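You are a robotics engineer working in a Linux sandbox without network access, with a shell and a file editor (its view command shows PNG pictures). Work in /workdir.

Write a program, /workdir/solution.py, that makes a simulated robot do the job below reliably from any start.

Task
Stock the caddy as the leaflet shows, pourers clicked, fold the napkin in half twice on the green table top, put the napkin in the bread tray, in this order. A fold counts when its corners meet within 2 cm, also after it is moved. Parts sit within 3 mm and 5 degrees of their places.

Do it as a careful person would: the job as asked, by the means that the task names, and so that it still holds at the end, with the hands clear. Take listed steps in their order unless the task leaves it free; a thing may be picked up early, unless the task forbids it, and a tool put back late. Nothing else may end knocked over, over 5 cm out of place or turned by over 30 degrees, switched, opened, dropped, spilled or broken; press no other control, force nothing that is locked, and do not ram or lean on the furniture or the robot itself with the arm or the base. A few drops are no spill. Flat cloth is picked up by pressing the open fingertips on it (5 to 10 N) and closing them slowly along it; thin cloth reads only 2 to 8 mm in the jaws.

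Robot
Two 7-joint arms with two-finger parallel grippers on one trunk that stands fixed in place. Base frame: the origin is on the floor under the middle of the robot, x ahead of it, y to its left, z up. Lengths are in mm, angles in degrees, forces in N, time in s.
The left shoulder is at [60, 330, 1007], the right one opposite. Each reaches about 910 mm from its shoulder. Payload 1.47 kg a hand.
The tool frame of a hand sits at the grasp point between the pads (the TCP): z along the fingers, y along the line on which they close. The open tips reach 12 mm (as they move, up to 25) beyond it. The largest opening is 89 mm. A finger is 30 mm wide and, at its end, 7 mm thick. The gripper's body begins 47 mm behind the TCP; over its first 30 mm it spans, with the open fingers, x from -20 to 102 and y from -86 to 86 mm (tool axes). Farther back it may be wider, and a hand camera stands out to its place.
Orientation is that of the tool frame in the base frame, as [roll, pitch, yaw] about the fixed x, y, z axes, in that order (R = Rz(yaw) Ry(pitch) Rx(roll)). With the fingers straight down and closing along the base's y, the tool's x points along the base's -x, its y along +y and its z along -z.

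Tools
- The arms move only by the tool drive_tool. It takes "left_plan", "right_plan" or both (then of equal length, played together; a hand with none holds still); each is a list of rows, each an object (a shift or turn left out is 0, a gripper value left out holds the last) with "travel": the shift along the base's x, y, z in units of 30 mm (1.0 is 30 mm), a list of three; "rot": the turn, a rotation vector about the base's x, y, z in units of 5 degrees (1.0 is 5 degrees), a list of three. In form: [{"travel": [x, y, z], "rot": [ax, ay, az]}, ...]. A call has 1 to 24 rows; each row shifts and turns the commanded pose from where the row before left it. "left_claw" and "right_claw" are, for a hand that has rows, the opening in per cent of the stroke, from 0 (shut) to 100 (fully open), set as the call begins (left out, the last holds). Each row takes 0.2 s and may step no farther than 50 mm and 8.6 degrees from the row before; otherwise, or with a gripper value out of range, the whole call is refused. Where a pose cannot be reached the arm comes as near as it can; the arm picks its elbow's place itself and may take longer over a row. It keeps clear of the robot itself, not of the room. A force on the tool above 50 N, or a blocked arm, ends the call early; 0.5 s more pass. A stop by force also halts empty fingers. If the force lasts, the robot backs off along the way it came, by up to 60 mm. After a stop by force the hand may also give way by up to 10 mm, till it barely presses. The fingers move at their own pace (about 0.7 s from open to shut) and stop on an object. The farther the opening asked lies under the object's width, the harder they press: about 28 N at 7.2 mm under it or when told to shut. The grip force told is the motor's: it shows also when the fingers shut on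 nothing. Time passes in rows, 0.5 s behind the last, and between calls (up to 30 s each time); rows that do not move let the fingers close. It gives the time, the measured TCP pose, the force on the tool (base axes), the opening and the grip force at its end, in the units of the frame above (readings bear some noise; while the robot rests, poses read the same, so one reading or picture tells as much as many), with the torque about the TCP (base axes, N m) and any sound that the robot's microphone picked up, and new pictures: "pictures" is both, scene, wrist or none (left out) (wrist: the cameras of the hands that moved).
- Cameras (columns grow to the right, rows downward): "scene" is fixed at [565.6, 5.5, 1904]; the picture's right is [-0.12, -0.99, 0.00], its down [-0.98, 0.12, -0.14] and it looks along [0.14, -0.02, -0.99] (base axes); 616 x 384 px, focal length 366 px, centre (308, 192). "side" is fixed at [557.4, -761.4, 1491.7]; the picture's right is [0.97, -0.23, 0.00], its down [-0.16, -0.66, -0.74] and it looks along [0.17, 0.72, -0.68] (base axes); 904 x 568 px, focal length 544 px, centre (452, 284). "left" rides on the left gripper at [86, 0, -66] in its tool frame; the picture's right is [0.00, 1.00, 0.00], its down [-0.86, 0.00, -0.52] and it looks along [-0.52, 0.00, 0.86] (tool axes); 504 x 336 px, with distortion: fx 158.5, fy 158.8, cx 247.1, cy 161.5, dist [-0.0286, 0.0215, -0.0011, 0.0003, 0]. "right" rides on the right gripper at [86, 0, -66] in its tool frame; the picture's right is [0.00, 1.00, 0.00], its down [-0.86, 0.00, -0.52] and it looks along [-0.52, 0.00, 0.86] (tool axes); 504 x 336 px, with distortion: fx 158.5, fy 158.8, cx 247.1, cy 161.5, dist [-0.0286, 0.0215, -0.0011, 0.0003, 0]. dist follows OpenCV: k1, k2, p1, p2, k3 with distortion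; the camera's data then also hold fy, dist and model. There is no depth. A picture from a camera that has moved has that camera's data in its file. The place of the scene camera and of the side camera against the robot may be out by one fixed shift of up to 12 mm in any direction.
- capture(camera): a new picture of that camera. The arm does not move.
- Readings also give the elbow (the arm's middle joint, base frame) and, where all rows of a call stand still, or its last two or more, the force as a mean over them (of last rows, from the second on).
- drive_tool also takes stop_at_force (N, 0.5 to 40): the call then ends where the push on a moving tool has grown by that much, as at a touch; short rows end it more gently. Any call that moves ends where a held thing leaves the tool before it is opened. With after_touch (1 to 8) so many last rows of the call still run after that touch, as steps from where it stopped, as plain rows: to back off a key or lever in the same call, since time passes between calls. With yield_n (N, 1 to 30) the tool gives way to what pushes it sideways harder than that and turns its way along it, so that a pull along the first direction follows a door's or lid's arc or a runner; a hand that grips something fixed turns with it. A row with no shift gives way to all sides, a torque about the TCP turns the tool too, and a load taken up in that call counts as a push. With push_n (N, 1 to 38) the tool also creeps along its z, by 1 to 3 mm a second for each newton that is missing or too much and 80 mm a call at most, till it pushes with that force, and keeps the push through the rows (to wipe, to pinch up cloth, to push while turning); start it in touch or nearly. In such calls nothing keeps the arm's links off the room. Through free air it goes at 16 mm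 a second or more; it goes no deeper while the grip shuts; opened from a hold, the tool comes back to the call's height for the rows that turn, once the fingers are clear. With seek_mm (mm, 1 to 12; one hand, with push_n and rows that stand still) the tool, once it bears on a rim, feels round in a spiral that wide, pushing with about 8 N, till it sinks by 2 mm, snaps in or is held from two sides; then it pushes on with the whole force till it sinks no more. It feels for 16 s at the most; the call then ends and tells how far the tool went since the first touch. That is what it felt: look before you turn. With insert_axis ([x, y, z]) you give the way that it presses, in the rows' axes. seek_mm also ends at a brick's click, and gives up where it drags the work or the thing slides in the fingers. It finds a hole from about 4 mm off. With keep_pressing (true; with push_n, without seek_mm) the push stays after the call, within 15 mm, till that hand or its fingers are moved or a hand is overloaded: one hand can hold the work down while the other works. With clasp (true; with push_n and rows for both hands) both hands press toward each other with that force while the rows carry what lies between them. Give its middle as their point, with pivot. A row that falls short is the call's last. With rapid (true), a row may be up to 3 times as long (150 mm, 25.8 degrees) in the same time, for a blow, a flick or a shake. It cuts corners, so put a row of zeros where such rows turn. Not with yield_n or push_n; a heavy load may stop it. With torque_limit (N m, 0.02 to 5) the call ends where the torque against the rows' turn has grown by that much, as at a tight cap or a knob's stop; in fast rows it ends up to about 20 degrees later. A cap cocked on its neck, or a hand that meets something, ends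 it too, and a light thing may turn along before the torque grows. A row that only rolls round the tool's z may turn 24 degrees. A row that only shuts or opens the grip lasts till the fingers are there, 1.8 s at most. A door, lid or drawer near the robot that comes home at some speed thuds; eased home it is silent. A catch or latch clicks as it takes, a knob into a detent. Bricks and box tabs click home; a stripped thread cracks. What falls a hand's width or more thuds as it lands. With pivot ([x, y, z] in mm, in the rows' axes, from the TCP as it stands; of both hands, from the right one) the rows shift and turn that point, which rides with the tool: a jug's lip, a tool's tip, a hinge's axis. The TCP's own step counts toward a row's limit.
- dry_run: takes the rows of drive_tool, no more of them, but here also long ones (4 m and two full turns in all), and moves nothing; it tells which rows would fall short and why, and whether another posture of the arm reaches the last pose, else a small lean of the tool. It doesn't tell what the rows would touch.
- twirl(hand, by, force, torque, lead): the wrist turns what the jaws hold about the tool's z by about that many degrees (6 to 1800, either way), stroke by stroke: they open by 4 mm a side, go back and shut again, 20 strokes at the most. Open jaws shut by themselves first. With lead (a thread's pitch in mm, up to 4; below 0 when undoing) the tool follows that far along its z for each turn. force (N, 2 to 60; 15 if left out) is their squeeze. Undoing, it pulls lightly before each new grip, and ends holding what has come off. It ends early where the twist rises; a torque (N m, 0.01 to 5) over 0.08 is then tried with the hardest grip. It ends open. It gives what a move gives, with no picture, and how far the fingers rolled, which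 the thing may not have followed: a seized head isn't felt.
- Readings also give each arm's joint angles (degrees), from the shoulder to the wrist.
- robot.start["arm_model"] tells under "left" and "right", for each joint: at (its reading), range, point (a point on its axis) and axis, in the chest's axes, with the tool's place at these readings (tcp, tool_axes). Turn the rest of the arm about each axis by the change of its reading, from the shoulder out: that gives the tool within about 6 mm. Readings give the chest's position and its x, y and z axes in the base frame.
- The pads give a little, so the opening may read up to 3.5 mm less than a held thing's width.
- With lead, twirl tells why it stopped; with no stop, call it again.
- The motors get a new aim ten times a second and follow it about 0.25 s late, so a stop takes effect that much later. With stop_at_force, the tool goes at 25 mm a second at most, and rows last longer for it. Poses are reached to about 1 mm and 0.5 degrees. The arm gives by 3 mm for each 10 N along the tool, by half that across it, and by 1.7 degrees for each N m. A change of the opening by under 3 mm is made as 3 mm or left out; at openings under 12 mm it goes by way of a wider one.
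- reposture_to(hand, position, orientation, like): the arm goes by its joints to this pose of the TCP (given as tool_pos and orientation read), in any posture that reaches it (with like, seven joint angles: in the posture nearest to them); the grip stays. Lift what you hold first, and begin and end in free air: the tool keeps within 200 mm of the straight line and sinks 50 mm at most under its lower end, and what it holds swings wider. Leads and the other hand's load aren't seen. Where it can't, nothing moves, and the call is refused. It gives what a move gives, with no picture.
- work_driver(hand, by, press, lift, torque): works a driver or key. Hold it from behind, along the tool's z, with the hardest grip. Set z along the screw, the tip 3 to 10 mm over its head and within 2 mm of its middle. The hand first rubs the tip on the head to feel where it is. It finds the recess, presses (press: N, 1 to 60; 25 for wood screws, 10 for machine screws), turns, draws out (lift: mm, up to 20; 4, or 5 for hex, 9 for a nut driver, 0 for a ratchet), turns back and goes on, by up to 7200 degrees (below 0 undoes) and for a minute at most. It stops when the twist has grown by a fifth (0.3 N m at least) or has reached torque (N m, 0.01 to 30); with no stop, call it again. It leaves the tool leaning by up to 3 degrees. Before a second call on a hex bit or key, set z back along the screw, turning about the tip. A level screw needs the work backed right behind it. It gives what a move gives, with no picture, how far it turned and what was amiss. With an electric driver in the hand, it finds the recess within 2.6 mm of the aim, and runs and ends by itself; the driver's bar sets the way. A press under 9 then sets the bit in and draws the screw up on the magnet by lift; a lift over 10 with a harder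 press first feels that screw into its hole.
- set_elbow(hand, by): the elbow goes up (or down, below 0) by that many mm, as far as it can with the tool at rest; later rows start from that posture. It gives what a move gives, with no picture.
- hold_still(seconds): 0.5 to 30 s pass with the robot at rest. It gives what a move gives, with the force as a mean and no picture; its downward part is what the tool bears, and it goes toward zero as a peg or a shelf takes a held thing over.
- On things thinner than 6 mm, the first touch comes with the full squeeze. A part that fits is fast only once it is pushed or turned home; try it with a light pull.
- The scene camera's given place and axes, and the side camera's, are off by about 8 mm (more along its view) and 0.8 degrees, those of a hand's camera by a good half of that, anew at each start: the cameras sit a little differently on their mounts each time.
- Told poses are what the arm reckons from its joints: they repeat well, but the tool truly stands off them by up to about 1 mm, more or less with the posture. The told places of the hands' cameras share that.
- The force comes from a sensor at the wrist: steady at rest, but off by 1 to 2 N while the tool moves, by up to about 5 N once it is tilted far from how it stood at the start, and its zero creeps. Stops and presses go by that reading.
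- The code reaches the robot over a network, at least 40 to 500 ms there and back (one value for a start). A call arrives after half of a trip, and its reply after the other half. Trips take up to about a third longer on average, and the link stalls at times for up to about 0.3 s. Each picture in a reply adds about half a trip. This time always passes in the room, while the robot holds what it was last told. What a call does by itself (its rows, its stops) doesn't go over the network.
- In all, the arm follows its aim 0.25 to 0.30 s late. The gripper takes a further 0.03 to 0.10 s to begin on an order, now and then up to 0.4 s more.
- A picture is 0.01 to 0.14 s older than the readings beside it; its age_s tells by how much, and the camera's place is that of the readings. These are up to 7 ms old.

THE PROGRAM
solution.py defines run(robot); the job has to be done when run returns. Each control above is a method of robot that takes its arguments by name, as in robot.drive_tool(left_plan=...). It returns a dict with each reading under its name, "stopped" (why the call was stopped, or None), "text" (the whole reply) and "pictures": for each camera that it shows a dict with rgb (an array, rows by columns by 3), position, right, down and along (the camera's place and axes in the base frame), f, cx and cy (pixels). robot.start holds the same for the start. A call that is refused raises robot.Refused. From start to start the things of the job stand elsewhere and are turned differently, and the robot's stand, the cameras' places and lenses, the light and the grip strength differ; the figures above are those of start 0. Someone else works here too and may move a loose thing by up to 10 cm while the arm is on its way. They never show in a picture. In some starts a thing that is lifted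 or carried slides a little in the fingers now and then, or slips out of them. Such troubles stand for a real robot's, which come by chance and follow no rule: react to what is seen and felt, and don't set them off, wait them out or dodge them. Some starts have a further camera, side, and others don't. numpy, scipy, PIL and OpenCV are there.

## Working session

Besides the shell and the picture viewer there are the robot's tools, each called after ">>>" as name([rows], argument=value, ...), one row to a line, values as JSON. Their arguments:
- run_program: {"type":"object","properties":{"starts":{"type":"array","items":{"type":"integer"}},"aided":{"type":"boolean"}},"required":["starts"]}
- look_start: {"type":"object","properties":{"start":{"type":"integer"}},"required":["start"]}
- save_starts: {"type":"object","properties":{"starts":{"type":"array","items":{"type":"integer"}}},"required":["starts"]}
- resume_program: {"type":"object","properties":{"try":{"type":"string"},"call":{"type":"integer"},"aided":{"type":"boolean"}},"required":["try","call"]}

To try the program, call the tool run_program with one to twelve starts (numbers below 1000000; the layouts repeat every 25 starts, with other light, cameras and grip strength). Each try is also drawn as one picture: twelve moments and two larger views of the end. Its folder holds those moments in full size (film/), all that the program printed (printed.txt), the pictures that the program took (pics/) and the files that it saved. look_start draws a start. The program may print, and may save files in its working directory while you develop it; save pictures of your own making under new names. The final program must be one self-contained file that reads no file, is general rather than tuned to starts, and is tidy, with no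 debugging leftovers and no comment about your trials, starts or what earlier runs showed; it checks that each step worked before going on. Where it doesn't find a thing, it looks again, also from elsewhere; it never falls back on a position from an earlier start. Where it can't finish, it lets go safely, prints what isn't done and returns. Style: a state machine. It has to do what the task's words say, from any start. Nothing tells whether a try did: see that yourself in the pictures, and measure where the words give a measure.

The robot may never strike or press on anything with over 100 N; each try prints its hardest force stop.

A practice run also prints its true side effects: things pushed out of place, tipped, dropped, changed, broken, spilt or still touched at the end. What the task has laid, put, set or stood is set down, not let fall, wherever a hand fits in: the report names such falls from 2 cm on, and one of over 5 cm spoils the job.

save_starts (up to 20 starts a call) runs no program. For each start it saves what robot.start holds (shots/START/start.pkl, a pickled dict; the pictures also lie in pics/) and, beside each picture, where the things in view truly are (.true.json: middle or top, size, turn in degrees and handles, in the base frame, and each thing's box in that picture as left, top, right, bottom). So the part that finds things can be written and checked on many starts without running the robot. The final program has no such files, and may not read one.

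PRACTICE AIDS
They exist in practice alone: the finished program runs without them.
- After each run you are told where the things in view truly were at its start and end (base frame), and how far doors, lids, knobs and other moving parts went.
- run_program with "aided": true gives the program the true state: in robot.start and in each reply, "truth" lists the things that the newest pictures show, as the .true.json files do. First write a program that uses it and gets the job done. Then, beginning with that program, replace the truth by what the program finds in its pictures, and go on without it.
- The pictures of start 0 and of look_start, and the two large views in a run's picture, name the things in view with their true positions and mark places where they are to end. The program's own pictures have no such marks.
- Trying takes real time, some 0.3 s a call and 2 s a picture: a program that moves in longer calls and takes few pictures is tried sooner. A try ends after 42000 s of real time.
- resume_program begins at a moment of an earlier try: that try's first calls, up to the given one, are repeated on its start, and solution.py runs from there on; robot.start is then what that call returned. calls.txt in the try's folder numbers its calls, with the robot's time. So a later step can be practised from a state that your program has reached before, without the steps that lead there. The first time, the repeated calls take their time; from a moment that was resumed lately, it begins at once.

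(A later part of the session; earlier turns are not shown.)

```bash
cd /workdir; cat src/f_caddy.py
```

```text
# ---------------------------------------------------------------- the caddy's states

TABLE_GUESS = 740.0        # only starts the calibration, which measures the table's height
OVERVIEW = vec(680, -250, 1150)
SURVEY_SPOTS = (((690, -420), (540, -380), (540, -130), (690, -90)),
                ((760, -500), (560, -520), (600, -250), (560, 20), (760, 0)))
LOOK_HEIGHT = 320.0        # of the camera over the table; the hand then clears the stocked caddy
LIFT_OFF = 24.0


class Stocking:
    """The states that stock the caddy with the right hand. Each returns the next one."""

    hand = "right"

    def __init__(self, arms):
        self.arms = arms
        self.steps = list(LEAFLET)
        self.parts = []
        self.tries = Counter()
        self.caddy = self.part = self.plan = self.gripped = self.held = self.first_look = None

    @property
    def step(self):
        return self.steps[0]

    @property
    def table(self):
        return self.caddy.p[2] - CADDY_SIZE[2]

    def attempt(self, what, most):
        """Counts a try at something within the present step."""
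        self.tries[what, len(self.steps)] += 1
        if self.tries[what, len(self.steps)] > most:
            raise Trouble(f"could not {what}")

    def others(self):
        return [part for part in self.parts if part is not self.part]

    def obstacles(self):
        return np.vstack([part.skin() for part in self.others()] + [caddy_skin(self.caddy)])

    def seat(self):
        """Where the present step's part is to stand."""
        mouth = self.caddy.apply(vec(WELLS[self.step.well][:2], 0))
        for part in self.parts:
            if part.seated and part.kind == self.step.onto:
                mouth = vec((mouth[:2] + part.top[:2]) / 2, part.top[2])
        return standing(mouth - self.step.depth * UP, self.caddy.yaw)

    def look_from(self, spot, height=LOOK_HEIGHT, gap=STROKE):
        """Rises clear of everything and looks straight down on the spot."""
        here, there = self.arms.pose(self.hand), camera_at(vec(spot[:2], self.table + height))
        if here.p[2] < there.p[2] - 30:
            self.arms.move(self.hand, here.at_height(there.p[2]))
        return self.arms.look(self.hand, there, gap=gap)

    def unwind(self):
        self.arms.move(self.hand, self.arms.pose(self.hand).at_height(rest_pose(self.hand).p[2]))
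        self.arms.reposture(self.hand)

    def follow_caddy(self, view, parts):
        """Keeps the caddy's pose, and that of the parts in it, up to date."""
        caddy, agree, seen = fit_caddy(view, self.caddy, parts)
        if seen > 60 and agree < 0.7 * seen:
            caddy = find_caddy(view, self.caddy.p[2], parts)
        elif agree < 60:
            caddy = None
        if caddy:
            for part in self.parts:
                if part.seated:
                    part.pose = caddy @ self.caddy.inverse() @ part.pose
            self.caddy = caddy

    def unmoved(self, view):
        """False if the view shows bare table where a loose part should be. Two surveys settle such a doubt."""
        for part in self.parts:
            if (not part.seated and self.tries["doubt", part.kind] < 2
                    and (likeness(view, part, self.parts, "green") or 0) > 0.8):
                print(f"The {part.kind} is not where it was.")
                self.tries["doubt", part.kind] += 1
                return False
        return True

    def calibrate_right(self):
        arms = self.arms
        self.attempt("find the caddy", 3)
        aside = (self.tries.total() - 1) * vec(-40, 110, 0)
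        views = [arms.look(self.hand, camera_at(OVERVIEW + aside), gap=STROKE)]
        caddy = find_caddy(views[0], TABLE_GUESS + CADDY_SIZE[2], z_known=False)
        if caddy is None:
            return self.calibrate_right
        for offset, heading, tilt in (((-10, 0), 0, 31), ((-40, 55), 50, 31), ((-95, 0), 0, 56), ((-40, -65), -50, 31)):
            views.append(arms.look(self.hand, camera_at(caddy.p + vec(offset, 265), heading, tilt)))
        mount, self.caddy, share = calibrate(views, caddy, (20, 20, 20, 5))
        if share < 0.7:
            return self.calibrate_right
        arms.mounts[self.hand] = mount
        return self.calibrate_left

    def calibrate_left(self):
        arms = self.arms
        self.attempt("calibrate the left camera", 2)
        arms.move(self.hand, rest_pose(self.hand).shifted(vec(0, -90, 0)))
        views = [arms.look("left", camera_at(self.caddy.p + vec(offset, 275), heading, tilt), gap=STROKE)
                 for offset, heading, tilt in (((-70, 175), 0, 35), ((-90, 145), -40, 40), ((-110, 95), -80, 35))]
        arms.move("left", rest_pose("left"))
        mount, _, share = calibrate(views, self.caddy, (0.3, 0.3, 0.01, 0.05))
        if share < 0.6:
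            return self.calibrate_left
        arms.mounts["left"] = mount
        return self.find_parts

    def find_parts(self):
        """Finds all loose parts anew; what is missing is sought again from other places."""
        self.attempt(f"find the {self.step.kind}", 5)
        seated = [part for part in self.parts if part.seated]
        wanted = [step.kind for step in self.steps]
        for spots in SURVEY_SPOTS:
            views = [self.look_from(spot, LOOK_HEIGHT + 25) for spot in spots]
            views.append(self.look_from(OVERVIEW, OVERVIEW[2] - self.table))
            self.follow_caddy(views[-1], seated)
            loose = survey(views, self.table, wanted, seated)
            if len(loose) == len(wanted):
                break
        self.parts = seated + loose
        return self.choose if any(part.kind == self.step.kind for part in loose) or not self.part else self.check

    def choose(self):
        """Picks the part for this step, makes sure that all is as known, and plans the transfer."""
        choices = [part for part in self.parts if part.kind == self.step.kind and not part.seated]
        if not choices:
            return self.find_parts
        self.arms.clicked = False
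        self.attempt(f"bring the {self.step.kind} to its place", 6)
        if self.arms.wound_up(self.hand):
            self.unwind()
        view = self.look_from(choices[0].pose.p, gap=choices[0].shape.width + OPENING)
        self.follow_caddy(view, self.parts)
        if not self.unmoved(view):
            return self.find_parts
        ways = []
        for self.part in choices:
            ways += [(plan, self.part) for plan in
                     plan_transfer(self.hand, self.part, self.seat(), self.step.depth, self.obstacles())]
        for self.plan, self.part in sorted(ways, key=lambda way: -way[0].worth):
            pick = grasp_frame(self.part.shape, self.plan.pick_heading, self.plan.tilt).shifted(self.part.pose.p)
            place = grasp_frame(self.part.shape, self.plan.place_heading, self.plan.tilt).shifted(self.seat().p)
            if self.plan.room > 1 and self.arms.can_reach(self.hand, pick, place.shifted(self.plan.way_out[-1]), place):
                return self.take
        self.attempt(f"find room to take the {self.step.kind}", 2)
        self.unwind()
        return self.find_parts

    def take(self):
        arms, part, shape = self.arms, self.part, self.part.shape

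        def grasp():
            heading = part.pose.yaw if shape.plate else self.plan.pick_heading
            return grasp_frame(shape, heading, self.plan.tilt).shifted(part.pose.p), heading

        hover = grasp()[0].shifted(max(shape.height - shape.grip_low + 10, 35) * UP)
        view = arms.look(self.hand, hover.at_height(arms.pose(self.hand).p[2]), hover)
        pose, share = fit_part([view], part, self.parts)
        if share < 0.45 or np.linalg.norm(pose.p - part.pose.p) > 5 or not self.unmoved(view):
            return self.find_parts
        part.pose = pose
        target, heading = grasp()
        stopped = arms.move(self.hand, target.at_height(hover.p[2]), target.shifted(5 * UP), step=20)
        if not stopped and arms.move(self.hand, target, step=5, stop_at_force=5):
            arms.shift(self.hand, 0.7 * UP)
        if arms.pose(self.hand).p[2] < target.p[2] + 4:
            arms.stay(self.hand, gap=0)
        if abs(arms.gap(self.hand) - shape.width + 1) > 3:
            arms.stay(self.hand, gap=shape.width + OPENING)
            return self.find_parts
        self.first_look = arms.look(self.hand)
        self.gripped = self.held = self.first_look.tool.inverse() @ standing(part.pose.p, heading)
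        self.gripped.p[1] = 0.0
        return self.lift

    def follow_part(self, view):
        """Keeps the part's pose in the jaws up to date, and gives how far it has slid down."""
        slide = slide_in_jaws(self.first_look, view, self.part.shape, self.gripped)
        self.held = self.gripped @ Pose(slide)
        self.part.pose = view.tool @ self.held
        return -slide[2]

    def lift(self):
        """Lifts the part off the table. If it doesn't come along as it should, it is set down for a new grip."""
        arms = self.arms
        arms.shift(self.hand, LIFT_OFF * UP, step=8)
        view = arms.look(self.hand)
        if not self.holding():
            return self.lost
        if self.follow_part(view) < 8:
            return self.carry
        print(f"The {self.step.kind} has slid in the jaws.")
        arms.shift(self.hand, -(LIFT_OFF + 5) * UP, step=4, stop_at_force=3)
        arms.stay(self.hand, gap=self.part.shape.width + OPENING)
        self.part.pose = standing(vec(self.part.pose.p[:2], self.table), self.part.pose.yaw)
        return self.choose

    def holding(self):
        return self.arms.gap(self.hand) > self.part.shape.width - 4

    def seated_tool(self):
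        """The tool's pose at which the held part stands on its seat."""
        seat = self.seat()
        return standing(seat.p, seat.yaw if self.part.shape.plate else self.plan.place_heading) @ self.held.inverse()

    def carry(self):
        arms = self.arms
        start, end = arms.pose(self.hand), self.seated_tool().shifted(self.plan.way_out[1])
        z = carry_height(start, end, self.part.shape, self.held, self.obstacles())
        stopped = arms.move(self.hand, start.at_height(z), end.at_height(z), end, step=25)
        return self.lost if stopped or not self.holding() else self.aim

    def aim(self):
        """Looks at the caddy and at the part in the jaws, and brings the part just over its seat."""
        arms = self.arms
        self.attempt(f"seat the {self.step.kind}", 6)
        view = arms.look(self.hand, self.seated_tool().shifted(self.plan.way_out[1]))
        if not self.holding():
            return self.lost
        self.follow_part(view)
        self.follow_caddy(view, self.parts)
        above = self.seated_tool().shifted(self.plan.way_out[0])
        if arms.move(self.hand, above, step=5, stop_at_force=5):
            return self.aim if self.holding() else self.lost
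        arms.settle(self.hand, above)
        return self.insert if self.holding() else self.lost

    def insert(self):
        """Lowers the part by feel. Where it bears on a rim, the hand feels round for the opening."""
        arms, goal, depth = self.arms, self.seated_tool(), self.step.depth

        def short():
            return arms.pose(self.hand).p[2] - goal.p[2]

        for force in (6, 13):
            if short() > 1.5 and not arms.clicked:
                arms.shift(self.hand, -(short() + 8 + force * GIVE) * UP, step=4, stop_at_force=force)
        if short() > depth - 4 and self.holding():
            arms.stay(self.hand, push_n=10, seek_mm=5, insert_axis=[0, 0, -1])
        arms.ease(self.hand)
        if not self.holding():
            return self.lost
        if short() > depth - 4:
            self.follow_part(arms.look(self.hand))
            goal = self.seated_tool()
        # A part that stops short of its seat each time, however it is aimed, has slid down in the jaws unseen.
        if short() > depth - 4 + 3 * self.tries["leave the rim", len(self.steps)]:
            self.attempt("leave the rim", 3)
            arms.move(self.hand, goal.shifted(self.plan.way_out[0] + 5 * UP), step=10)
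            return self.aim
        arms.stay(self.hand, gap=self.part.shape.width + RELEASE)
        self.part.pose = self.seat()
        self.held = arms.pose(self.hand).inverse() @ standing(self.part.pose.p, (arms.pose(self.hand) @ self.held).yaw)
        return self.click if self.step.clicks and not arms.clicked else self.withdraw

    def click(self):
        """Presses the pourer home with the fingertips on its cap, on both sides of the spout."""
        arms = self.arms
        self.attempt("click the pourer", 4)
        R = facing(self.plan.place_heading, self.plan.tilt)
        cap = self.part.pose.p + (self.part.shape.pieces[0][-1][1] + 2) * UP
        on_cap = Pose(cap - R @ vec(-PAD_WIDTH / 2, 0, tip_reach(13)), R)
        arms.move(self.hand, arms.pose(self.hand).at_height(on_cap.p[2] + 6), on_cap.shifted(6 * UP), step=15)
        arms.stay(self.hand, gap=13)
        arms.move(self.hand, on_cap.shifted(-10 * UP), step=3, stop_at_force=4)
        for force in (18, 28, 38):
            if not arms.clicked:
                arms.stay(self.hand, rows=3, push_n=force, insert_axis=arms.downwards(self.hand).tolist())
        if not arms.clicked:
            arms.shift(self.hand, 6 * GIVE * arms.downwards(self.hand), step=2)
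        arms.ease(self.hand, rise=6)
        arms.stay(self.hand, gap=self.part.shape.width + RELEASE)
        return self.withdraw

    def withdraw(self):
        here, base = self.arms.pose(self.hand), self.seated_tool()
        way = [Pose(vec(here.p[:2], base.p[2]) + shift, here.R) for shift in self.plan.way_out]
        self.arms.move(self.hand, *[pose for pose in way if pose.p[2] > here.p[2]], step=25)
        return self.check

    def check(self):
        """Looks from above and from the front whether the part stands in its place."""
        part, seat = self.part, self.seat()
        height = max(LOOK_HEIGHT - 20, seat.p[2] + part.shape.height - self.table + 190)
        views = [self.look_from(seat.p - back * towards(seat.yaw), height) for back in (0, 110)]
        part.pose = seat
        self.follow_caddy(views[0], self.parts)
        part.pose = self.seat()
        pose, share = fit_part(views, part, self.parts)
        raised = fit_part(views, Part(part.kind, part.pose.shifted(12 * UP)), self.others())[1]
        colour = max(likeness(view, part, self.parts) or 0 for view in views)
        if share < max(0.45, raised - 0.15) or colour < 0.3 or np.linalg.norm(pose.p - part.pose.p) > 5:
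            print(f"The {part.kind} is not in its place.")
            return self.find_parts
        part.pose = standing((pose.p + part.pose.p) / 2, seat.yaw)
        if self.step.clicks and not self.arms.clicked:
            part.pose = pose
            above = grasp_frame(part.shape, self.plan.place_heading, self.plan.tilt).shifted(part.pose.p)
            self.arms.move(self.hand, *[above.shifted(shift) for shift in self.plan.way_out[:0:-1]],
                           above.shifted(30 * UP), gap=part.shape.width + RELEASE)
            return self.click
        self.parts = self.others() + [part]
        part.seated, self.part = True, None
        self.steps.pop(0)
        return self.choose if self.steps else None

    def lost(self):
        print(f"The {self.step.kind} has left the jaws.")
        self.arms.stay(self.hand, gap=self.part.shape.width + OPENING)
        return self.find_parts
```

```bash
cd /workdir; cat src/h_napkin.py
```

```text
# ---------------------------------------------------------------- the napkin's states

SIDES = {"left": 1, "right": -1}
INSET = 17.0               # of the fingers' middle from the cloth's side
SCOOP_TILT = 42.0
FOUR_LAYERS = 2.95         # the least that they read in the jaws
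# For no, one and two folds: how far the cloth is to hang over the table's edge, and for each hand
# how far it leans outwards and the posture from which it takes the cloth.
OVERHANGS = (18.0, 22.0, 27.0)
OUTWARDS, INWARDS = [5, 5, 8, 152, 150, 25, -52], [107, 38, -57, 151, 20, -17, 133]
HOLDS = ({"left": (18, OUTWARDS), "right": (0, INWARDS)},
         {"left": (27, OUTWARDS), "right": (18, [62, 30, -12, 145, 24, -37, 113])},
         {"left": (0, INWARDS)})
# For each fold, the fingertips' way to the far edge as x, z and tilt, in three stretches.
ARCS = ((((-160, 140, 5), (-112, 102, 0), (-78, 68, 0)), ((-52, 42, 0),), ((-30, 20, 0),)),
        (((-150, 145, 5), (-102, 125, 0), (-68, 83, 0)), ((-50, 47, 0),), ((-30, 28, 0),)))
HOLD_SHARE = 0.65          # where along its open side the folded napkin is carried, towards its own corners


class Folding:
    """The states that fold the napkin and lay it in the tray. Each returns the next one.

    The cloth is slid a little over the table's near edge and taken there by its faces.
    """

    def __init__(self, arms, stocking):
        self.arms, self.stocking = arms, stocking
        self.folds = 0
        self.tries = Counter()
        self.edge = self.tray = self.cloth = self.side = self.lane = self.holds = self.far = None

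    @property
    def table(self):
        return self.edge.p[2]

    @property
    def hands(self):
        return list(HOLDS[self.folds])

    @property
    def overhang(self):
        """After a failed grip the cloth is put out farther or less far."""
        return OVERHANGS[self.folds] + (0, 5, -4, 0, 0)[self.tries["take the napkin", self.folds]]

    @property
    def span(self):
        return np.linalg.norm(self.holds["left"] - self.holds["right"])

    def attempt(self, what, most):
        self.tries[what, self.folds] += 1
        if self.tries[what, self.folds] > most:
            raise Trouble(f"could not {what}")

    def tips_at(self, hand, place, tilt=0.0, lean=None, frame=None):
        """The tool's pose with its shut tips at that place, from the table's edge, and its camera outwards."""
        lean = HOLDS[self.folds][hand][0] if lean is None else lean
        R = spin("y", -tilt) @ spin("x", -SIDES[hand] * lean) @ facing(90 * SIDES[hand], 0)
        return (frame or self.edge) @ Pose(place - R[:, 2] * tip_reach(0), R)

    def look_down(self, place, height):
        """The left camera's view from over the place, with the right hand out of the way."""
        arms, there = self.arms, camera_at(vec(place[:2], self.stocking.table + height))
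        for hand in SIDES:
            if arms.pose(hand).p[2] < self.stocking.table + 200:
                arms.move(hand, arms.pose(hand).at_height(self.stocking.table + 220))
        if np.linalg.norm(arms.pose("right").p - rest_pose("right").p) > 20:
            arms.move("right", arms.pose("right").at_height(1020), rest_pose("right"))
        if arms.wound_up("left") or np.linalg.norm(turn_between(arms.pose("left").R, there.R)) > 45:
            arms.reposture("left", Pose(vec(520, 220, 1020), there.R))
        return arms.look("left", there, gap=STROKE)

    def look_at_tray(self):
        spots = [self.tray.p[:2] - (100, 0)] if self.tray else []
        for spot in spots + [(600, 450), (650, 300), (650, 600)]:
            self.tray = find_tray(self.look_down(spot, 340), self.table)
            if self.tray:
                return
        raise Trouble("could not find the bread tray")

    def find_things(self):
        self.attempt("find the table's edge", 3)
        aside = (self.tries.total() - 1) * vec(15, -60)
        self.edge = find_table_edge(self.look_down((550, 100) + aside, 380), self.stocking.table)
        if self.edge is None:
            return self.find_things
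        self.look_at_tray()
        tray = self.tray.apply(np.column_stack([CORNERS, np.zeros(4)]) * TRAY_SIZE / 2)
        caddy = self.edge.local(caddy_skin(self.stocking.caddy))[:, 1].max()
        self.lane = min(caddy + 222, (caddy + self.edge.local(tray)[:, 1].min()) / 2)
        return self.measure

    def measure(self):
        """Takes the napkin's outline anew, and checks that it is folded as it should be by now."""
        self.attempt("find the napkin as it should lie", 3)
        aside = (self.tries["find the napkin as it should lie", self.folds] - 1) * vec(40, -50, 0)
        view = self.look_down(self.edge.apply(vec(60, self.lane, 0) + aside), (380, 330, 280)[self.folds])
        cloth = find_cloth(view, self.edge, self.table + 1 + 2 * self.folds, self.edge.yaw + (0, 90, 0)[self.folds])
        if cloth is None:
            return self.measure
        self.side = self.side or cloth.size.mean()
        if np.abs(cloth.size - self.side * vec(((1, 1), (1, 0.48), (0.48, 0.48))[self.folds])).max() > 25:
            return self.measure
        self.cloth = cloth
        return self.slide if self.folds == 0 else self.turn

    def ends(self):
        """The left and the right corner of the side that is to be taken, in the cloth's axes."""
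        return self.cloth.corners[[1, 3] if self.folds == 2 else [0, 1]]

    def grips(self):
        """Where each hand is to take the cloth, in the cloth's axes."""
        left, right = self.ends()
        if self.folds == 2:
            return {"left": left + HOLD_SHARE * (right - left)}
        inset = INSET * unit(right - left)
        return {"left": left + inset, "right": right - inset}

    def goal(self):
        """The cloth's pose at which it hangs evenly over the table's edge."""
        left, right = self.ends()
        pose = standing(np.zeros(3), 90 - bearing(left - right))
        return self.edge @ pose.shifted(vec(-self.overhang - pose.apply(left)[0], self.lane, self.cloth.pose.p[2] - self.table))

    def shove(self, starts, force):
        """Presses the fingertips on the cloth, and moves it to its goal."""
        arms, cloth, goal = self.arms, self.cloth, self.goal()
        press = {"push_n": force, "insert_axis": [0, 0, -1]}
        arms.move_both({hand: [pose.shifted(30 * UP), pose.shifted(3 * UP)] for hand, pose in starts.items()}, step=25)
        for _ in range(4):
            if min(arms.force(hand)[2] for hand in starts) < force / 2:
                arms.stay(*starts, rows=2, **press)
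        turn = wrap(goal.yaw - cloth.pose.yaw)
        stages = [standing(cloth.pose.p + share * (goal.p - cloth.pose.p), cloth.pose.yaw + share * turn)
                  for share in np.linspace(0, 1, 2 + int(abs(turn) / 7.5))[1:]]
        arms.move_both({hand: [stage @ cloth.pose.inverse() @ arms.pose(hand) for stage in stages] for hand in starts},
                       step=15, **press)
        arms.move_both({hand: [arms.pose(hand).shifted(40 * UP)] for hand in starts}, step=20)
        cloth.pose = goal
        return self.follow

    def slide(self):
        """Draws the open napkin to the table's edge by its near corners."""
        self.attempt("slide the napkin to the table's edge", 8)
        starts = {}
        for hand, grip in self.grips().items():
            place = self.edge.local(self.cloth.pose.apply(grip + (32, -SIDES[hand] * 12, 0)))
            starts[hand] = self.tips_at(hand, np.maximum(place, (12, -np.inf, 0)), lean=0)
        self.arms.move_both({hand: [pose.shifted(200 * UP)] for hand, pose in starts.items()}, gap=0)
        return self.shove(starts, 5)

    def turn(self):
        """Turns the folded napkin and brings it to the table's edge, with the open left hand on its middle."""
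        self.attempt("turn the napkin", 8)
        turn = wrap(self.goal().yaw - self.cloth.pose.yaw)
        heading = self.cloth.pose.yaw + wrap(-turn / 2 - self.cloth.pose.yaw, 45 if self.folds == 2 else 90)
        if self.folds == 1 and abs(turn) > 45:
            heading = self.cloth.pose.yaw - 90
        start = Pose(self.cloth.pose.p + tip_reach(STROKE) * UP, facing(heading, 0))
        self.arms.move("left", start.shifted(120 * UP), gap=STROKE)
        return self.shove({"left": start}, 7)

    def follow(self):
        """Looks where the napkin has come to lie."""
        view = self.look_down(self.edge.apply(vec(40, self.lane, 0)), (350, 330, 250)[self.folds])
        pose = follow_cloth(view, self.edge, self.cloth)
        if pose is None:
            return self.measure
        self.cloth.pose, goal = pose, self.goal()
        misses = [self.edge.local(pose.apply(grip)) - self.edge.local(goal.apply(grip)) for grip in self.grips().values()]
        if np.abs(misses)[:, 0].max() > 3.5 or np.abs(misses)[:, 1].max() > 15 or abs(wrap(pose.yaw - goal.yaw)) > 8:
            return self.slide if self.folds == 0 else self.turn
        if self.folds == 2:
            self.look_at_tray()
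        return self.take

    def reach_each(self, *legs, **options):
        """Moves the holding hands; a leg is a function of the hand that gives the place of its tips and its tilt."""
        return self.arms.move_both({hand: [self.tips_at(hand, *leg(hand)) for leg in legs] for hand in self.hands},
                                   **options)

    def over_edge(self, x, z, tilt=SCOOP_TILT):
        return lambda hand: (vec(x, self.holds[hand][1], z), tilt)

    def take(self):
        """Shuts the jaws on the overhanging cloth, the lower finger passing close by the table's edge."""
        arms = self.arms
        self.attempt("take the napkin", 4)
        self.holds = {hand: self.edge.local(self.cloth.pose.apply(grip)) for hand, grip in self.grips().items()}
        for hand in self.hands:
            arms.reposture(hand, self.tips_at(hand, *self.over_edge(-30, 130)(hand)), HOLDS[self.folds][hand][1])

        def bite(hand):
            back = 2.5 + PAD_WIDTH / 2 * math.sin(math.radians(HOLDS[self.folds][hand][0]))
            return vec(-0.7 * back - 1, self.holds[hand][1], 0.7 * back), SCOOP_TILT

        self.reach_each(self.over_edge(-32, 40), self.over_edge(-32, -3), bite, step=25, gap=(45, 50, 60)[self.folds])
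        arms.stay(*self.hands, gap=0)
        taken = self.holding()
        if taken and self.folds == 2:
            self.reach_each(self.over_edge(-6, 25), step=12)
            taken = arms.gap("left") > FOUR_LAYERS or self.tries["take the napkin", 2] > 2
            if not taken:
                self.reach_each(bite, step=12)
        if not taken:
            arms.stay(*self.hands, gap=45)
            self.reach_each(self.over_edge(-35, 0), self.over_edge(-35, 100), step=25)
            return self.follow
        return self.raise_flap if self.folds < 2 else self.carry

    def holding(self):
        return min(self.arms.gap(hand) for hand in self.hands) > 0.15

    def sight_corners(self, reach):
        """Each hand's camera looks where the far corner on its side lies."""
        for hand in self.hands:
            view = self.arms.look(hand)
            found = find_corner(view, self.edge @ Pose(self.far[hand]), (1, SIDES[hand]), reach)
            if found is not None:
                self.far[hand] = self.edge.local(found)

    def raise_flap(self):
        """Lifts the near edge, and draws the napkin nearer, so that both hands can reach its far edge."""
        self.reach_each(self.over_edge(-5, 30), self.over_edge(-52, 92, 28), self.over_edge(25, 140, 12), step=22)
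        self.far = {hand: vec(self.side - 109, self.edge.local(self.cloth.pose.apply(corner))[1], 1 + self.folds)
                    for hand, corner in zip(SIDES, self.cloth.corners[2:])}
        return self.lay_flap if self.holding() else self.lost

    def flap_frame(self):
        """On the far edge, midway between where the two hands are to lay it; the napkin's own corners come first."""
        left, right = self.far["left"], self.far["right"]
        across = unit(left - right)
        middle = right + across * (INSET + self.span / 2) if self.folds else (left + right) / 2
        return self.edge @ standing(vec(middle[:2], 0), bearing(across) - 90)

    def swing(self, legs, step):
        """Moves both hands, with the cloth slack between them; a leg gives x and z at the far edge, and the tilt."""
        frame, lean = self.flap_frame(), None if self.folds else 0
        self.arms.move_both({hand: [self.tips_at(hand, vec(x, SIDES[hand] * (self.span / 2 - 1), z), tilt, lean, frame)
                                    for x, z, tilt in legs] for hand in self.hands}, step=step)

    def lay_flap(self):
        """Lays the flap over; the lower layer may creep meanwhile, so it is sighted again before each stretch."""
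        for legs, reach in zip(ARCS[self.folds], (35, 20, 14)):
            self.sight_corners(reach)
            self.swing(legs, 18)
            if not self.holding():
                return self.lost
        self.arms.look("left")
        self.arms.stay(*self.hands, gap=16)
        x, z, _ = legs[-1]
        self.swing([(x + 40, z, 9), (x + 40, 60, 9), (x - 120, 220, 0)], 25)
        self.folds += 1
        return self.measure

    def lost(self):
        raise Trouble("the napkin has left the jaws")

    def carry(self):
        """Lifts the folded napkin by one side, and lays it into the tray, its free side first."""
        arms, grip = self.arms, self.edge.R.T @ self.goal().R @ self.grips()["left"]
        half = -grip[0]
        depth = -self.holds["left"][0] - 3
        length = 2 * half - depth
        heading = wrap(self.tray.yaw + 15, 90) - 15
        frame = standing(self.tray.p, heading)
        self.reach_each(self.over_edge(-3, 45), self.over_edge(45, 140, 35), self.over_edge(100, length + 60, 28), step=22)

        def at(x, z):
            return self.tips_at("left", vec(x, grip[1], z), 28, frame=frame)

        touch = half + 18
        arms.move("left", at(touch, length + 55), step=25)
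        arms.look("left")
        if not self.holding():
            return self.lost
        way = [at(touch, length + 5)] + [at(touch - 5 - chord * length * math.sin(math.radians(angle)),
                                            chord * length * math.cos(math.radians(angle)))
                                         for angle, chord in ((22, 0.97), (48, 0.98), (70, 1.0))]
        arms.move("left", *way, at(depth - half + 2, 14), step=15)
        arms.look("left")
        arms.stay("left", gap=20)
        here = arms.pose("left")
        arms.move("left", here.shifted(-45 * here.R[:, 2]), here.shifted(-45 * here.R[:, 2] + 100 * UP), step=15)
        return self.check

    def check(self):
        view = self.look_down(self.tray.p - vec(90, 0, 0), 300)
        cloth = find_cloth(view, self.edge, self.tray.p[2] + 4, self.tray.yaw)
        if cloth is None or np.abs(self.tray.local(cloth.pose.apply(cloth.outline))[:, :2]).max() > TRAY_SIZE / 2:
            raise Trouble("the napkin does not lie in the tray")
        return None
```

```bash
cd /workdir; cat src/a_geometry.py src/b_things.py src/d_arms.py
```

```text
"""Stocks the cruet caddy, folds the napkin twice and lays it in the bread tray.

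Lengths are in mm, angles in degrees, forces in N, all in the robot's base frame.
Everything is found with the two hand cameras, which are first calibrated on the caddy.
"""
import itertools
import math
from collections import Counter
from dataclasses import dataclass
from functools import cached_property

import cv2
import numpy as np
from scipy.ndimage import map_coordinates
from scipy.optimize import least_squares
from scipy.spatial.transform import Rotation


class Trouble(Exception):
    """A step that could not be done."""


# ---------------------------------------------------------------- geometry

UP = np.array([0.0, 0.0, 1.0])


def vec(*values):
    return np.hstack(values).astype(float)


def unit(v):
    return v / np.maximum(np.linalg.norm(v, axis=-1, keepdims=True), 1e-12)


def spin(axis, degrees):
    return Rotation.from_euler(axis, degrees, degrees=True).as_matrix()


def towards(heading):
    return spin("z", heading)[:, 0]


def bearing(v):
    return math.degrees(math.atan2(v[1], v[0]))


def wrap(angle, period=360.0):
    return (angle + period / 2) % period - period / 2


def turn_between(a, b):
    """The rotation vector that takes the orientation a to b."""
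    return Rotation.from_matrix(b @ a.T).as_rotvec(degrees=True)


def circle(count):
    angles = np.linspace(0, 2 * np.pi, count, endpoint=False)
    return np.column_stack([np.cos(angles), np.sin(angles), np.zeros(count)])


class Pose:
    def __init__(self, p, R=None):
        self.p = np.array(p, float)
        self.R = np.eye(3) if R is None else R

    def __matmul__(self, other):
        return Pose(self.apply(other.p), self.R @ other.R)

    def inverse(self):
        return Pose(-self.p @ self.R, self.R.T)

    def apply(self, points):
        return np.asarray(points, float) @ self.R.T + self.p

    def local(self, points):
        return (np.asarray(points, float) - self.p) @ self.R

    def shifted(self, by):
        return Pose(self.p + by, self.R)

    def at_height(self, z):
        return Pose(vec(self.p[:2], z), self.R)

    def blend(self, other, share):
        part = Rotation.from_rotvec(share * turn_between(self.R, other.R), degrees=True)
        return Pose(self.p + share * (other.p - self.p), part.as_matrix() @ self.R)

    @property
    def yaw(self):
        return bearing(self.R[:, 0])

    @property
    def lean(self):
        return math.degrees(math.acos(np.clip(self.R[2, 2], -1, 1)))


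def standing(p, yaw=0.0):
    return Pose(p, spin("z", yaw))


# ---------------------------------------------------------------- the things

@dataclass(frozen=True)
class Shape:
    """A part with its foot at the origin and its axis along z."""
    pieces: tuple          # convex turned pieces, each a run of (radius, z)
    width: float = 0.0     # across the jaws
    grip_low: float = 0.0  # the lowest point of the pads, above the foot
    plate: tuple = ()      # half thickness, half width, lower z, upper z

    @property
    def height(self):
        return self.plate[3] if self.plate else self.pieces[-1][-1][1]

    @property
    def radius(self):
        return self.width / 2 if self.plate else max(r for piece in self.pieces for r, _ in piece)

    def hulls(self):
        """The corners of each convex piece."""
        hulls = [np.vstack([r * circle(40) + z * UP for r, z in piece]) for piece in self.pieces]
        if self.plate:
            x, y, low, high = self.plate
            hulls.append(np.array(list(itertools.product((-x, x), (-y, y), (low, high))), float))
        return hulls

    def skin(self, spacing=7.0):
        """Points spread over the surface."""
        def span(low, high):
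            return np.linspace(low, high, 2 + int((high - low) / spacing))

        points = [list(itertools.product(span(-x, x), span(-y, y), span(low, high)))
                  for x, y, low, high in [self.plate] * bool(self.plate)]
        for piece in self.pieces:
            radii, heights = zip(*piece)
            rings = [(np.interp(z, heights, radii), z) for z in span(heights[0], heights[-1])]
            rings += [(r, heights[-1]) for r in span(0, radii[-1])[:-1]]
            points += [r * circle(4 + int(2 * np.pi * r / spacing)) + z * UP for r, z in rings]
        return np.vstack(points)


BOTTLE = Shape((((22.5, 0), (22.5, 62), (21, 68), (17.5, 75), (12, 81), (7.5, 84)),
                ((7.5, 84), (7.5, 100))), 45, 22)
SHAKER = Shape((((17, 0), (18, 2), (18, 44), (15, 54), (15, 62), (11, 65)),), 36, 18.5)
SHAPES = {
    "number stand": Shape((((17, 0), (17, 14), (9, 20)), ((6, 20), (6, 120))), 12, 58),
    "table number": Shape((((10.5, 0), (10.5, 18)),), 44, 20, plate=(6.9, 21.8, 18, 58)),
    "oil bottle": BOTTLE,
    "vinegar bottle": BOTTLE,
    "pourer": Shape((((12, 0), (12, 15)), ((4.5, 15), (2.8, 40))), 24, 2),
    "toothpick pot": Shape((((15, 0), (15, 36)), ((8, 36), (8, 55))), 30, 18),
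    "toothpick cover": Shape((((18, 0), (18, 33)),), 36, 6),
    "salt shaker": SHAKER,
    "pepper shaker": SHAKER,
}

CADDY_SIZE = vec(124, 190, 22)
WELL_DEPTH = 14.0
WELLS = {                  # x away from the lettered side, y, radius
    "back left": (28, 60, 23.3), "back middle": (28, 0, 17.8), "back right": (28, -60, 23.3),
    "front left": (-33, 60, 18.8), "front middle": (-33, 0, 15.8), "front right": (-33, -60, 18.8),
}


@dataclass(frozen=True)
class Step:
    kind: str
    well: str
    onto: str = ""         # the part in that well that takes this one
    depth: float = WELL_DEPTH
    clicks: bool = False


LEAFLET = (
    Step("number stand", "back middle"),
    Step("table number", "back middle", "number stand", 18),
    Step("oil bottle", "back left"),
    Step("vinegar bottle", "back right"),
    Step("pourer", "back left", "oil bottle", 10, clicks=True),
    Step("pourer", "back right", "vinegar bottle", 10, clicks=True),
    Step("toothpick pot", "front middle"),
    Step("toothpick cover", "front middle", "toothpick pot", 27),
    Step("salt shaker", "front left"),
    Step("pepper shaker", "front right"),
)


@dataclass(eq=False)
class Part:
    kind: str
    pose: Pose
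    seated: bool = False

    @property
    def shape(self):
        return SHAPES[self.kind]

    @property
    def top(self):
        return self.pose.apply(self.shape.height * UP)

    def hulls(self):
        return [self.pose.apply(hull) for hull in self.shape.hulls()]

    def skin(self):
        return self.pose.apply(self.shape.skin())


def caddy_skin(caddy):
    """Points on the top of the caddy, whose pose is the middle of that top."""
    x, y = CADDY_SIZE[:2] / 2
    return caddy.apply(list(itertools.product(np.linspace(-x, x, 14), np.linspace(-y, y, 20), (0,))))


# ---------------------------------------------------------------- the arms

STROKE = 89.0
PAD_WIDTH, PAD_LENGTH = 30.0, 37.0
CAMERA_IN_TOOL = vec(86, 0, -66)
LEVEL_TILT = 31.0          # the tilt at which a hand camera looks straight down
SHOULDERS = {"left": vec(60, 330, 1007), "right": vec(60, -330, 1007)}
WRIST_BACK, WRIST_OFFSET, ARM_LENGTH = 300.0, 76.0, 625.0
EASY_POSTURE = [0, -5, 0, 105, 0, 75, 0]
GIVE = 1.0                 # how far the aim lies beyond the tool, in mm for each N that it pushes with
SPLAY = 0.13               # the share of that by which the tool creeps outwards under a downward push


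def facing(heading, tilt):
    """Fingers down, their tips and the camera swung towards the heading."""
    return spin("z", heading) @ spin("y", -tilt) @ np.diag([1.0, -1.0, -1.0])


def tip_reach(gap):
    """How far the fingertips stand beyond the TCP; they swing on 55 mm links."""
    return math.sqrt(55.0 ** 2 - (gap / 2 - 9) ** 2) - 30.3


def camera_at(place, heading=0.0, tilt=LEVEL_TILT):
    R = facing(heading, tilt)
    return Pose(place - R @ CAMERA_IN_TOOL, R)


def rest_pose(hand):
    return Pose(vec(480, SHOULDERS[hand][1], 1080), facing(0, 0))


def hand_boxes(gap):
    """The hand as boxes in the tool frame: their middles and half sizes."""
    tip, face = tip_reach(gap), gap / 2
    boxes = [(-22, 22, -45, 45, -75, -47), (-38, 38, -52, 52, -210, -75), (-58, -36, -20, 20, -138, -88),
             (70, 108, -15, 15, -98, -58), (35, 85, -8, 8, -140, -80)]
    for inner, outer, back, front in ((face, face + 7, tip - 12, tip), (face, face + 11, tip - 38, tip - 12),
                                      (face, face + 19, tip - 47, tip - 38), (face, face + 33, tip - 61, tip - 47),
                                      (20, max(face + 41, 55), -100, tip - 61)):
        boxes += [(-15, 15, inner, outer, back, front), (-15, 15, -outer, -inner, back, front)]
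    boxes = np.array(boxes, float).reshape(-1, 3, 2)
    return boxes.mean(2), np.ptp(boxes, axis=2) / 2


class Arms:
    """Moves the hands along straight legs, always from their measured poses."""

    def __init__(self, robot):
        self.robot = robot
        self.reply = robot.start
        self.mounts = {hand: np.zeros(6) for hand in SHOULDERS}
        self.clicked = False

    def pose(self, hand):
        return Pose(self.reply[hand + "_tool_pos"], spin("xyz", self.reply[hand + "_orientation"]))

    def gap(self, hand):
        return self.reply[hand + "_finger_gap"]

    def force(self, hand):
        return np.array(self.reply[hand + "_ft_force"], float)

    def rows(self, ways, step, turn):
        rows = {hand: [] for hand in ways}
        here = {hand: self.pose(hand) for hand in ways}
        for poses in zip(*ways.values()):
            legs = {hand: (to.p - here[hand].p, turn_between(here[hand].R, to.R))
                    for hand, to in zip(ways, poses)}
            count = max(1, *(math.ceil(max(np.linalg.norm(shift) / step, np.linalg.norm(rot) / turn))
                             for shift, rot in legs.values()))
            for hand, (shift, rot) in legs.items():
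                rows[hand] += [{"travel": (shift / count / 30).tolist(), "rot": (rot / count / 5).tolist()}] * count
            here = dict(zip(ways, poses))
        return rows

    def drive(self, rows, gap=None, **options):
        claws = {} if gap is None else {hand + "_claw": float(np.clip(100 * gap / STROKE, 0, 100)) for hand in rows}
        for first in range(0, len(next(iter(rows.values()))), 24):
            plans = {hand + "_plan": plan[first:first + 24] for hand, plan in rows.items()}
            self.reply = self.robot.drive_tool(**plans, **claws, **options)
            self.clicked |= any(sound in str(self.reply.get("heard")) for sound in ("snap", "click"))
            if self.reply["stopped"]:
                break
        return self.reply["stopped"]

    def move_both(self, ways, step=45.0, turn=8.0, **options):
        """Gives the reason for which the move was stopped, or None."""
        return self.drive(self.rows(ways, step, turn), **options)

    def move(self, hand, *poses, **options):
        return self.move_both({hand: poses}, **options)

    def shift(self, hand, by, **options):
        return self.move(hand, self.pose(hand).shifted(by), **options)

    def stay(self, *hands, rows=1, **options):
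        return self.drive({hand: [{"travel": [0, 0, 0]}] * rows for hand in hands}, **options)

    def settle(self, hand, pose):
        """Takes up what the last move left over."""
        for _ in range(2):
            now = self.pose(hand)
            if np.linalg.norm(pose.p - now.p) < 0.3 and np.linalg.norm(turn_between(now.R, pose.R)) < 0.3:
                break
            self.move(hand, pose)

    def downwards(self, hand):
        """The way to push so that the tool presses straight down."""
        return unit(-UP - SPLAY * towards(bearing(self.pose(hand).p - SHOULDERS[hand])))

    def ease(self, hand, rise=0.0):
        """Takes the push off what the tool bears on, and rises by that much."""
        self.shift(hand, rise * UP - max(0.0, self.force(hand)[2] - 1) * GIVE * self.downwards(hand), step=10)

    def can_reach(self, hand, *poses):
        reply = self.robot.dry_run(**{hand + "_plan": self.rows({hand: poses}, 2000, 360)[hand]})
        return "fall short" not in reply["text"]

    def look(self, hand, *poses, **options):
        """A picture from the last of the poses, taken at rest."""
        rows = self.rows({hand: poses}, 45.0, 8.0)[hand]
        if self.drive({hand: rows + [{"travel": [0, 0, 0]}]}, **options):
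            self.stay(hand)
        picture = self.robot.capture(camera=hand)["pictures"][hand]
        return View(picture, self.mounts[hand], self.pose(hand), self.gap(hand))

    def wound_up(self, hand):
        """Whether the arm has drifted into a posture in which its joints may run to their ends."""
        angles = self.reply[hand + "_joint angles"]
        return max(map(abs, angles[::2])) > 140 or angles[1] < -30 or angles[5] < -10

    def reposture(self, hand, pose=None, like=EASY_POSTURE):
        pose = pose or rest_pose(hand)
        angles = Rotation.from_matrix(pose.R).as_euler("xyz", degrees=True)
        self.reply = self.robot.reposture_to(hand=hand, position=pose.p.tolist(),
                                             orientation=angles.tolist(), like=like)
```

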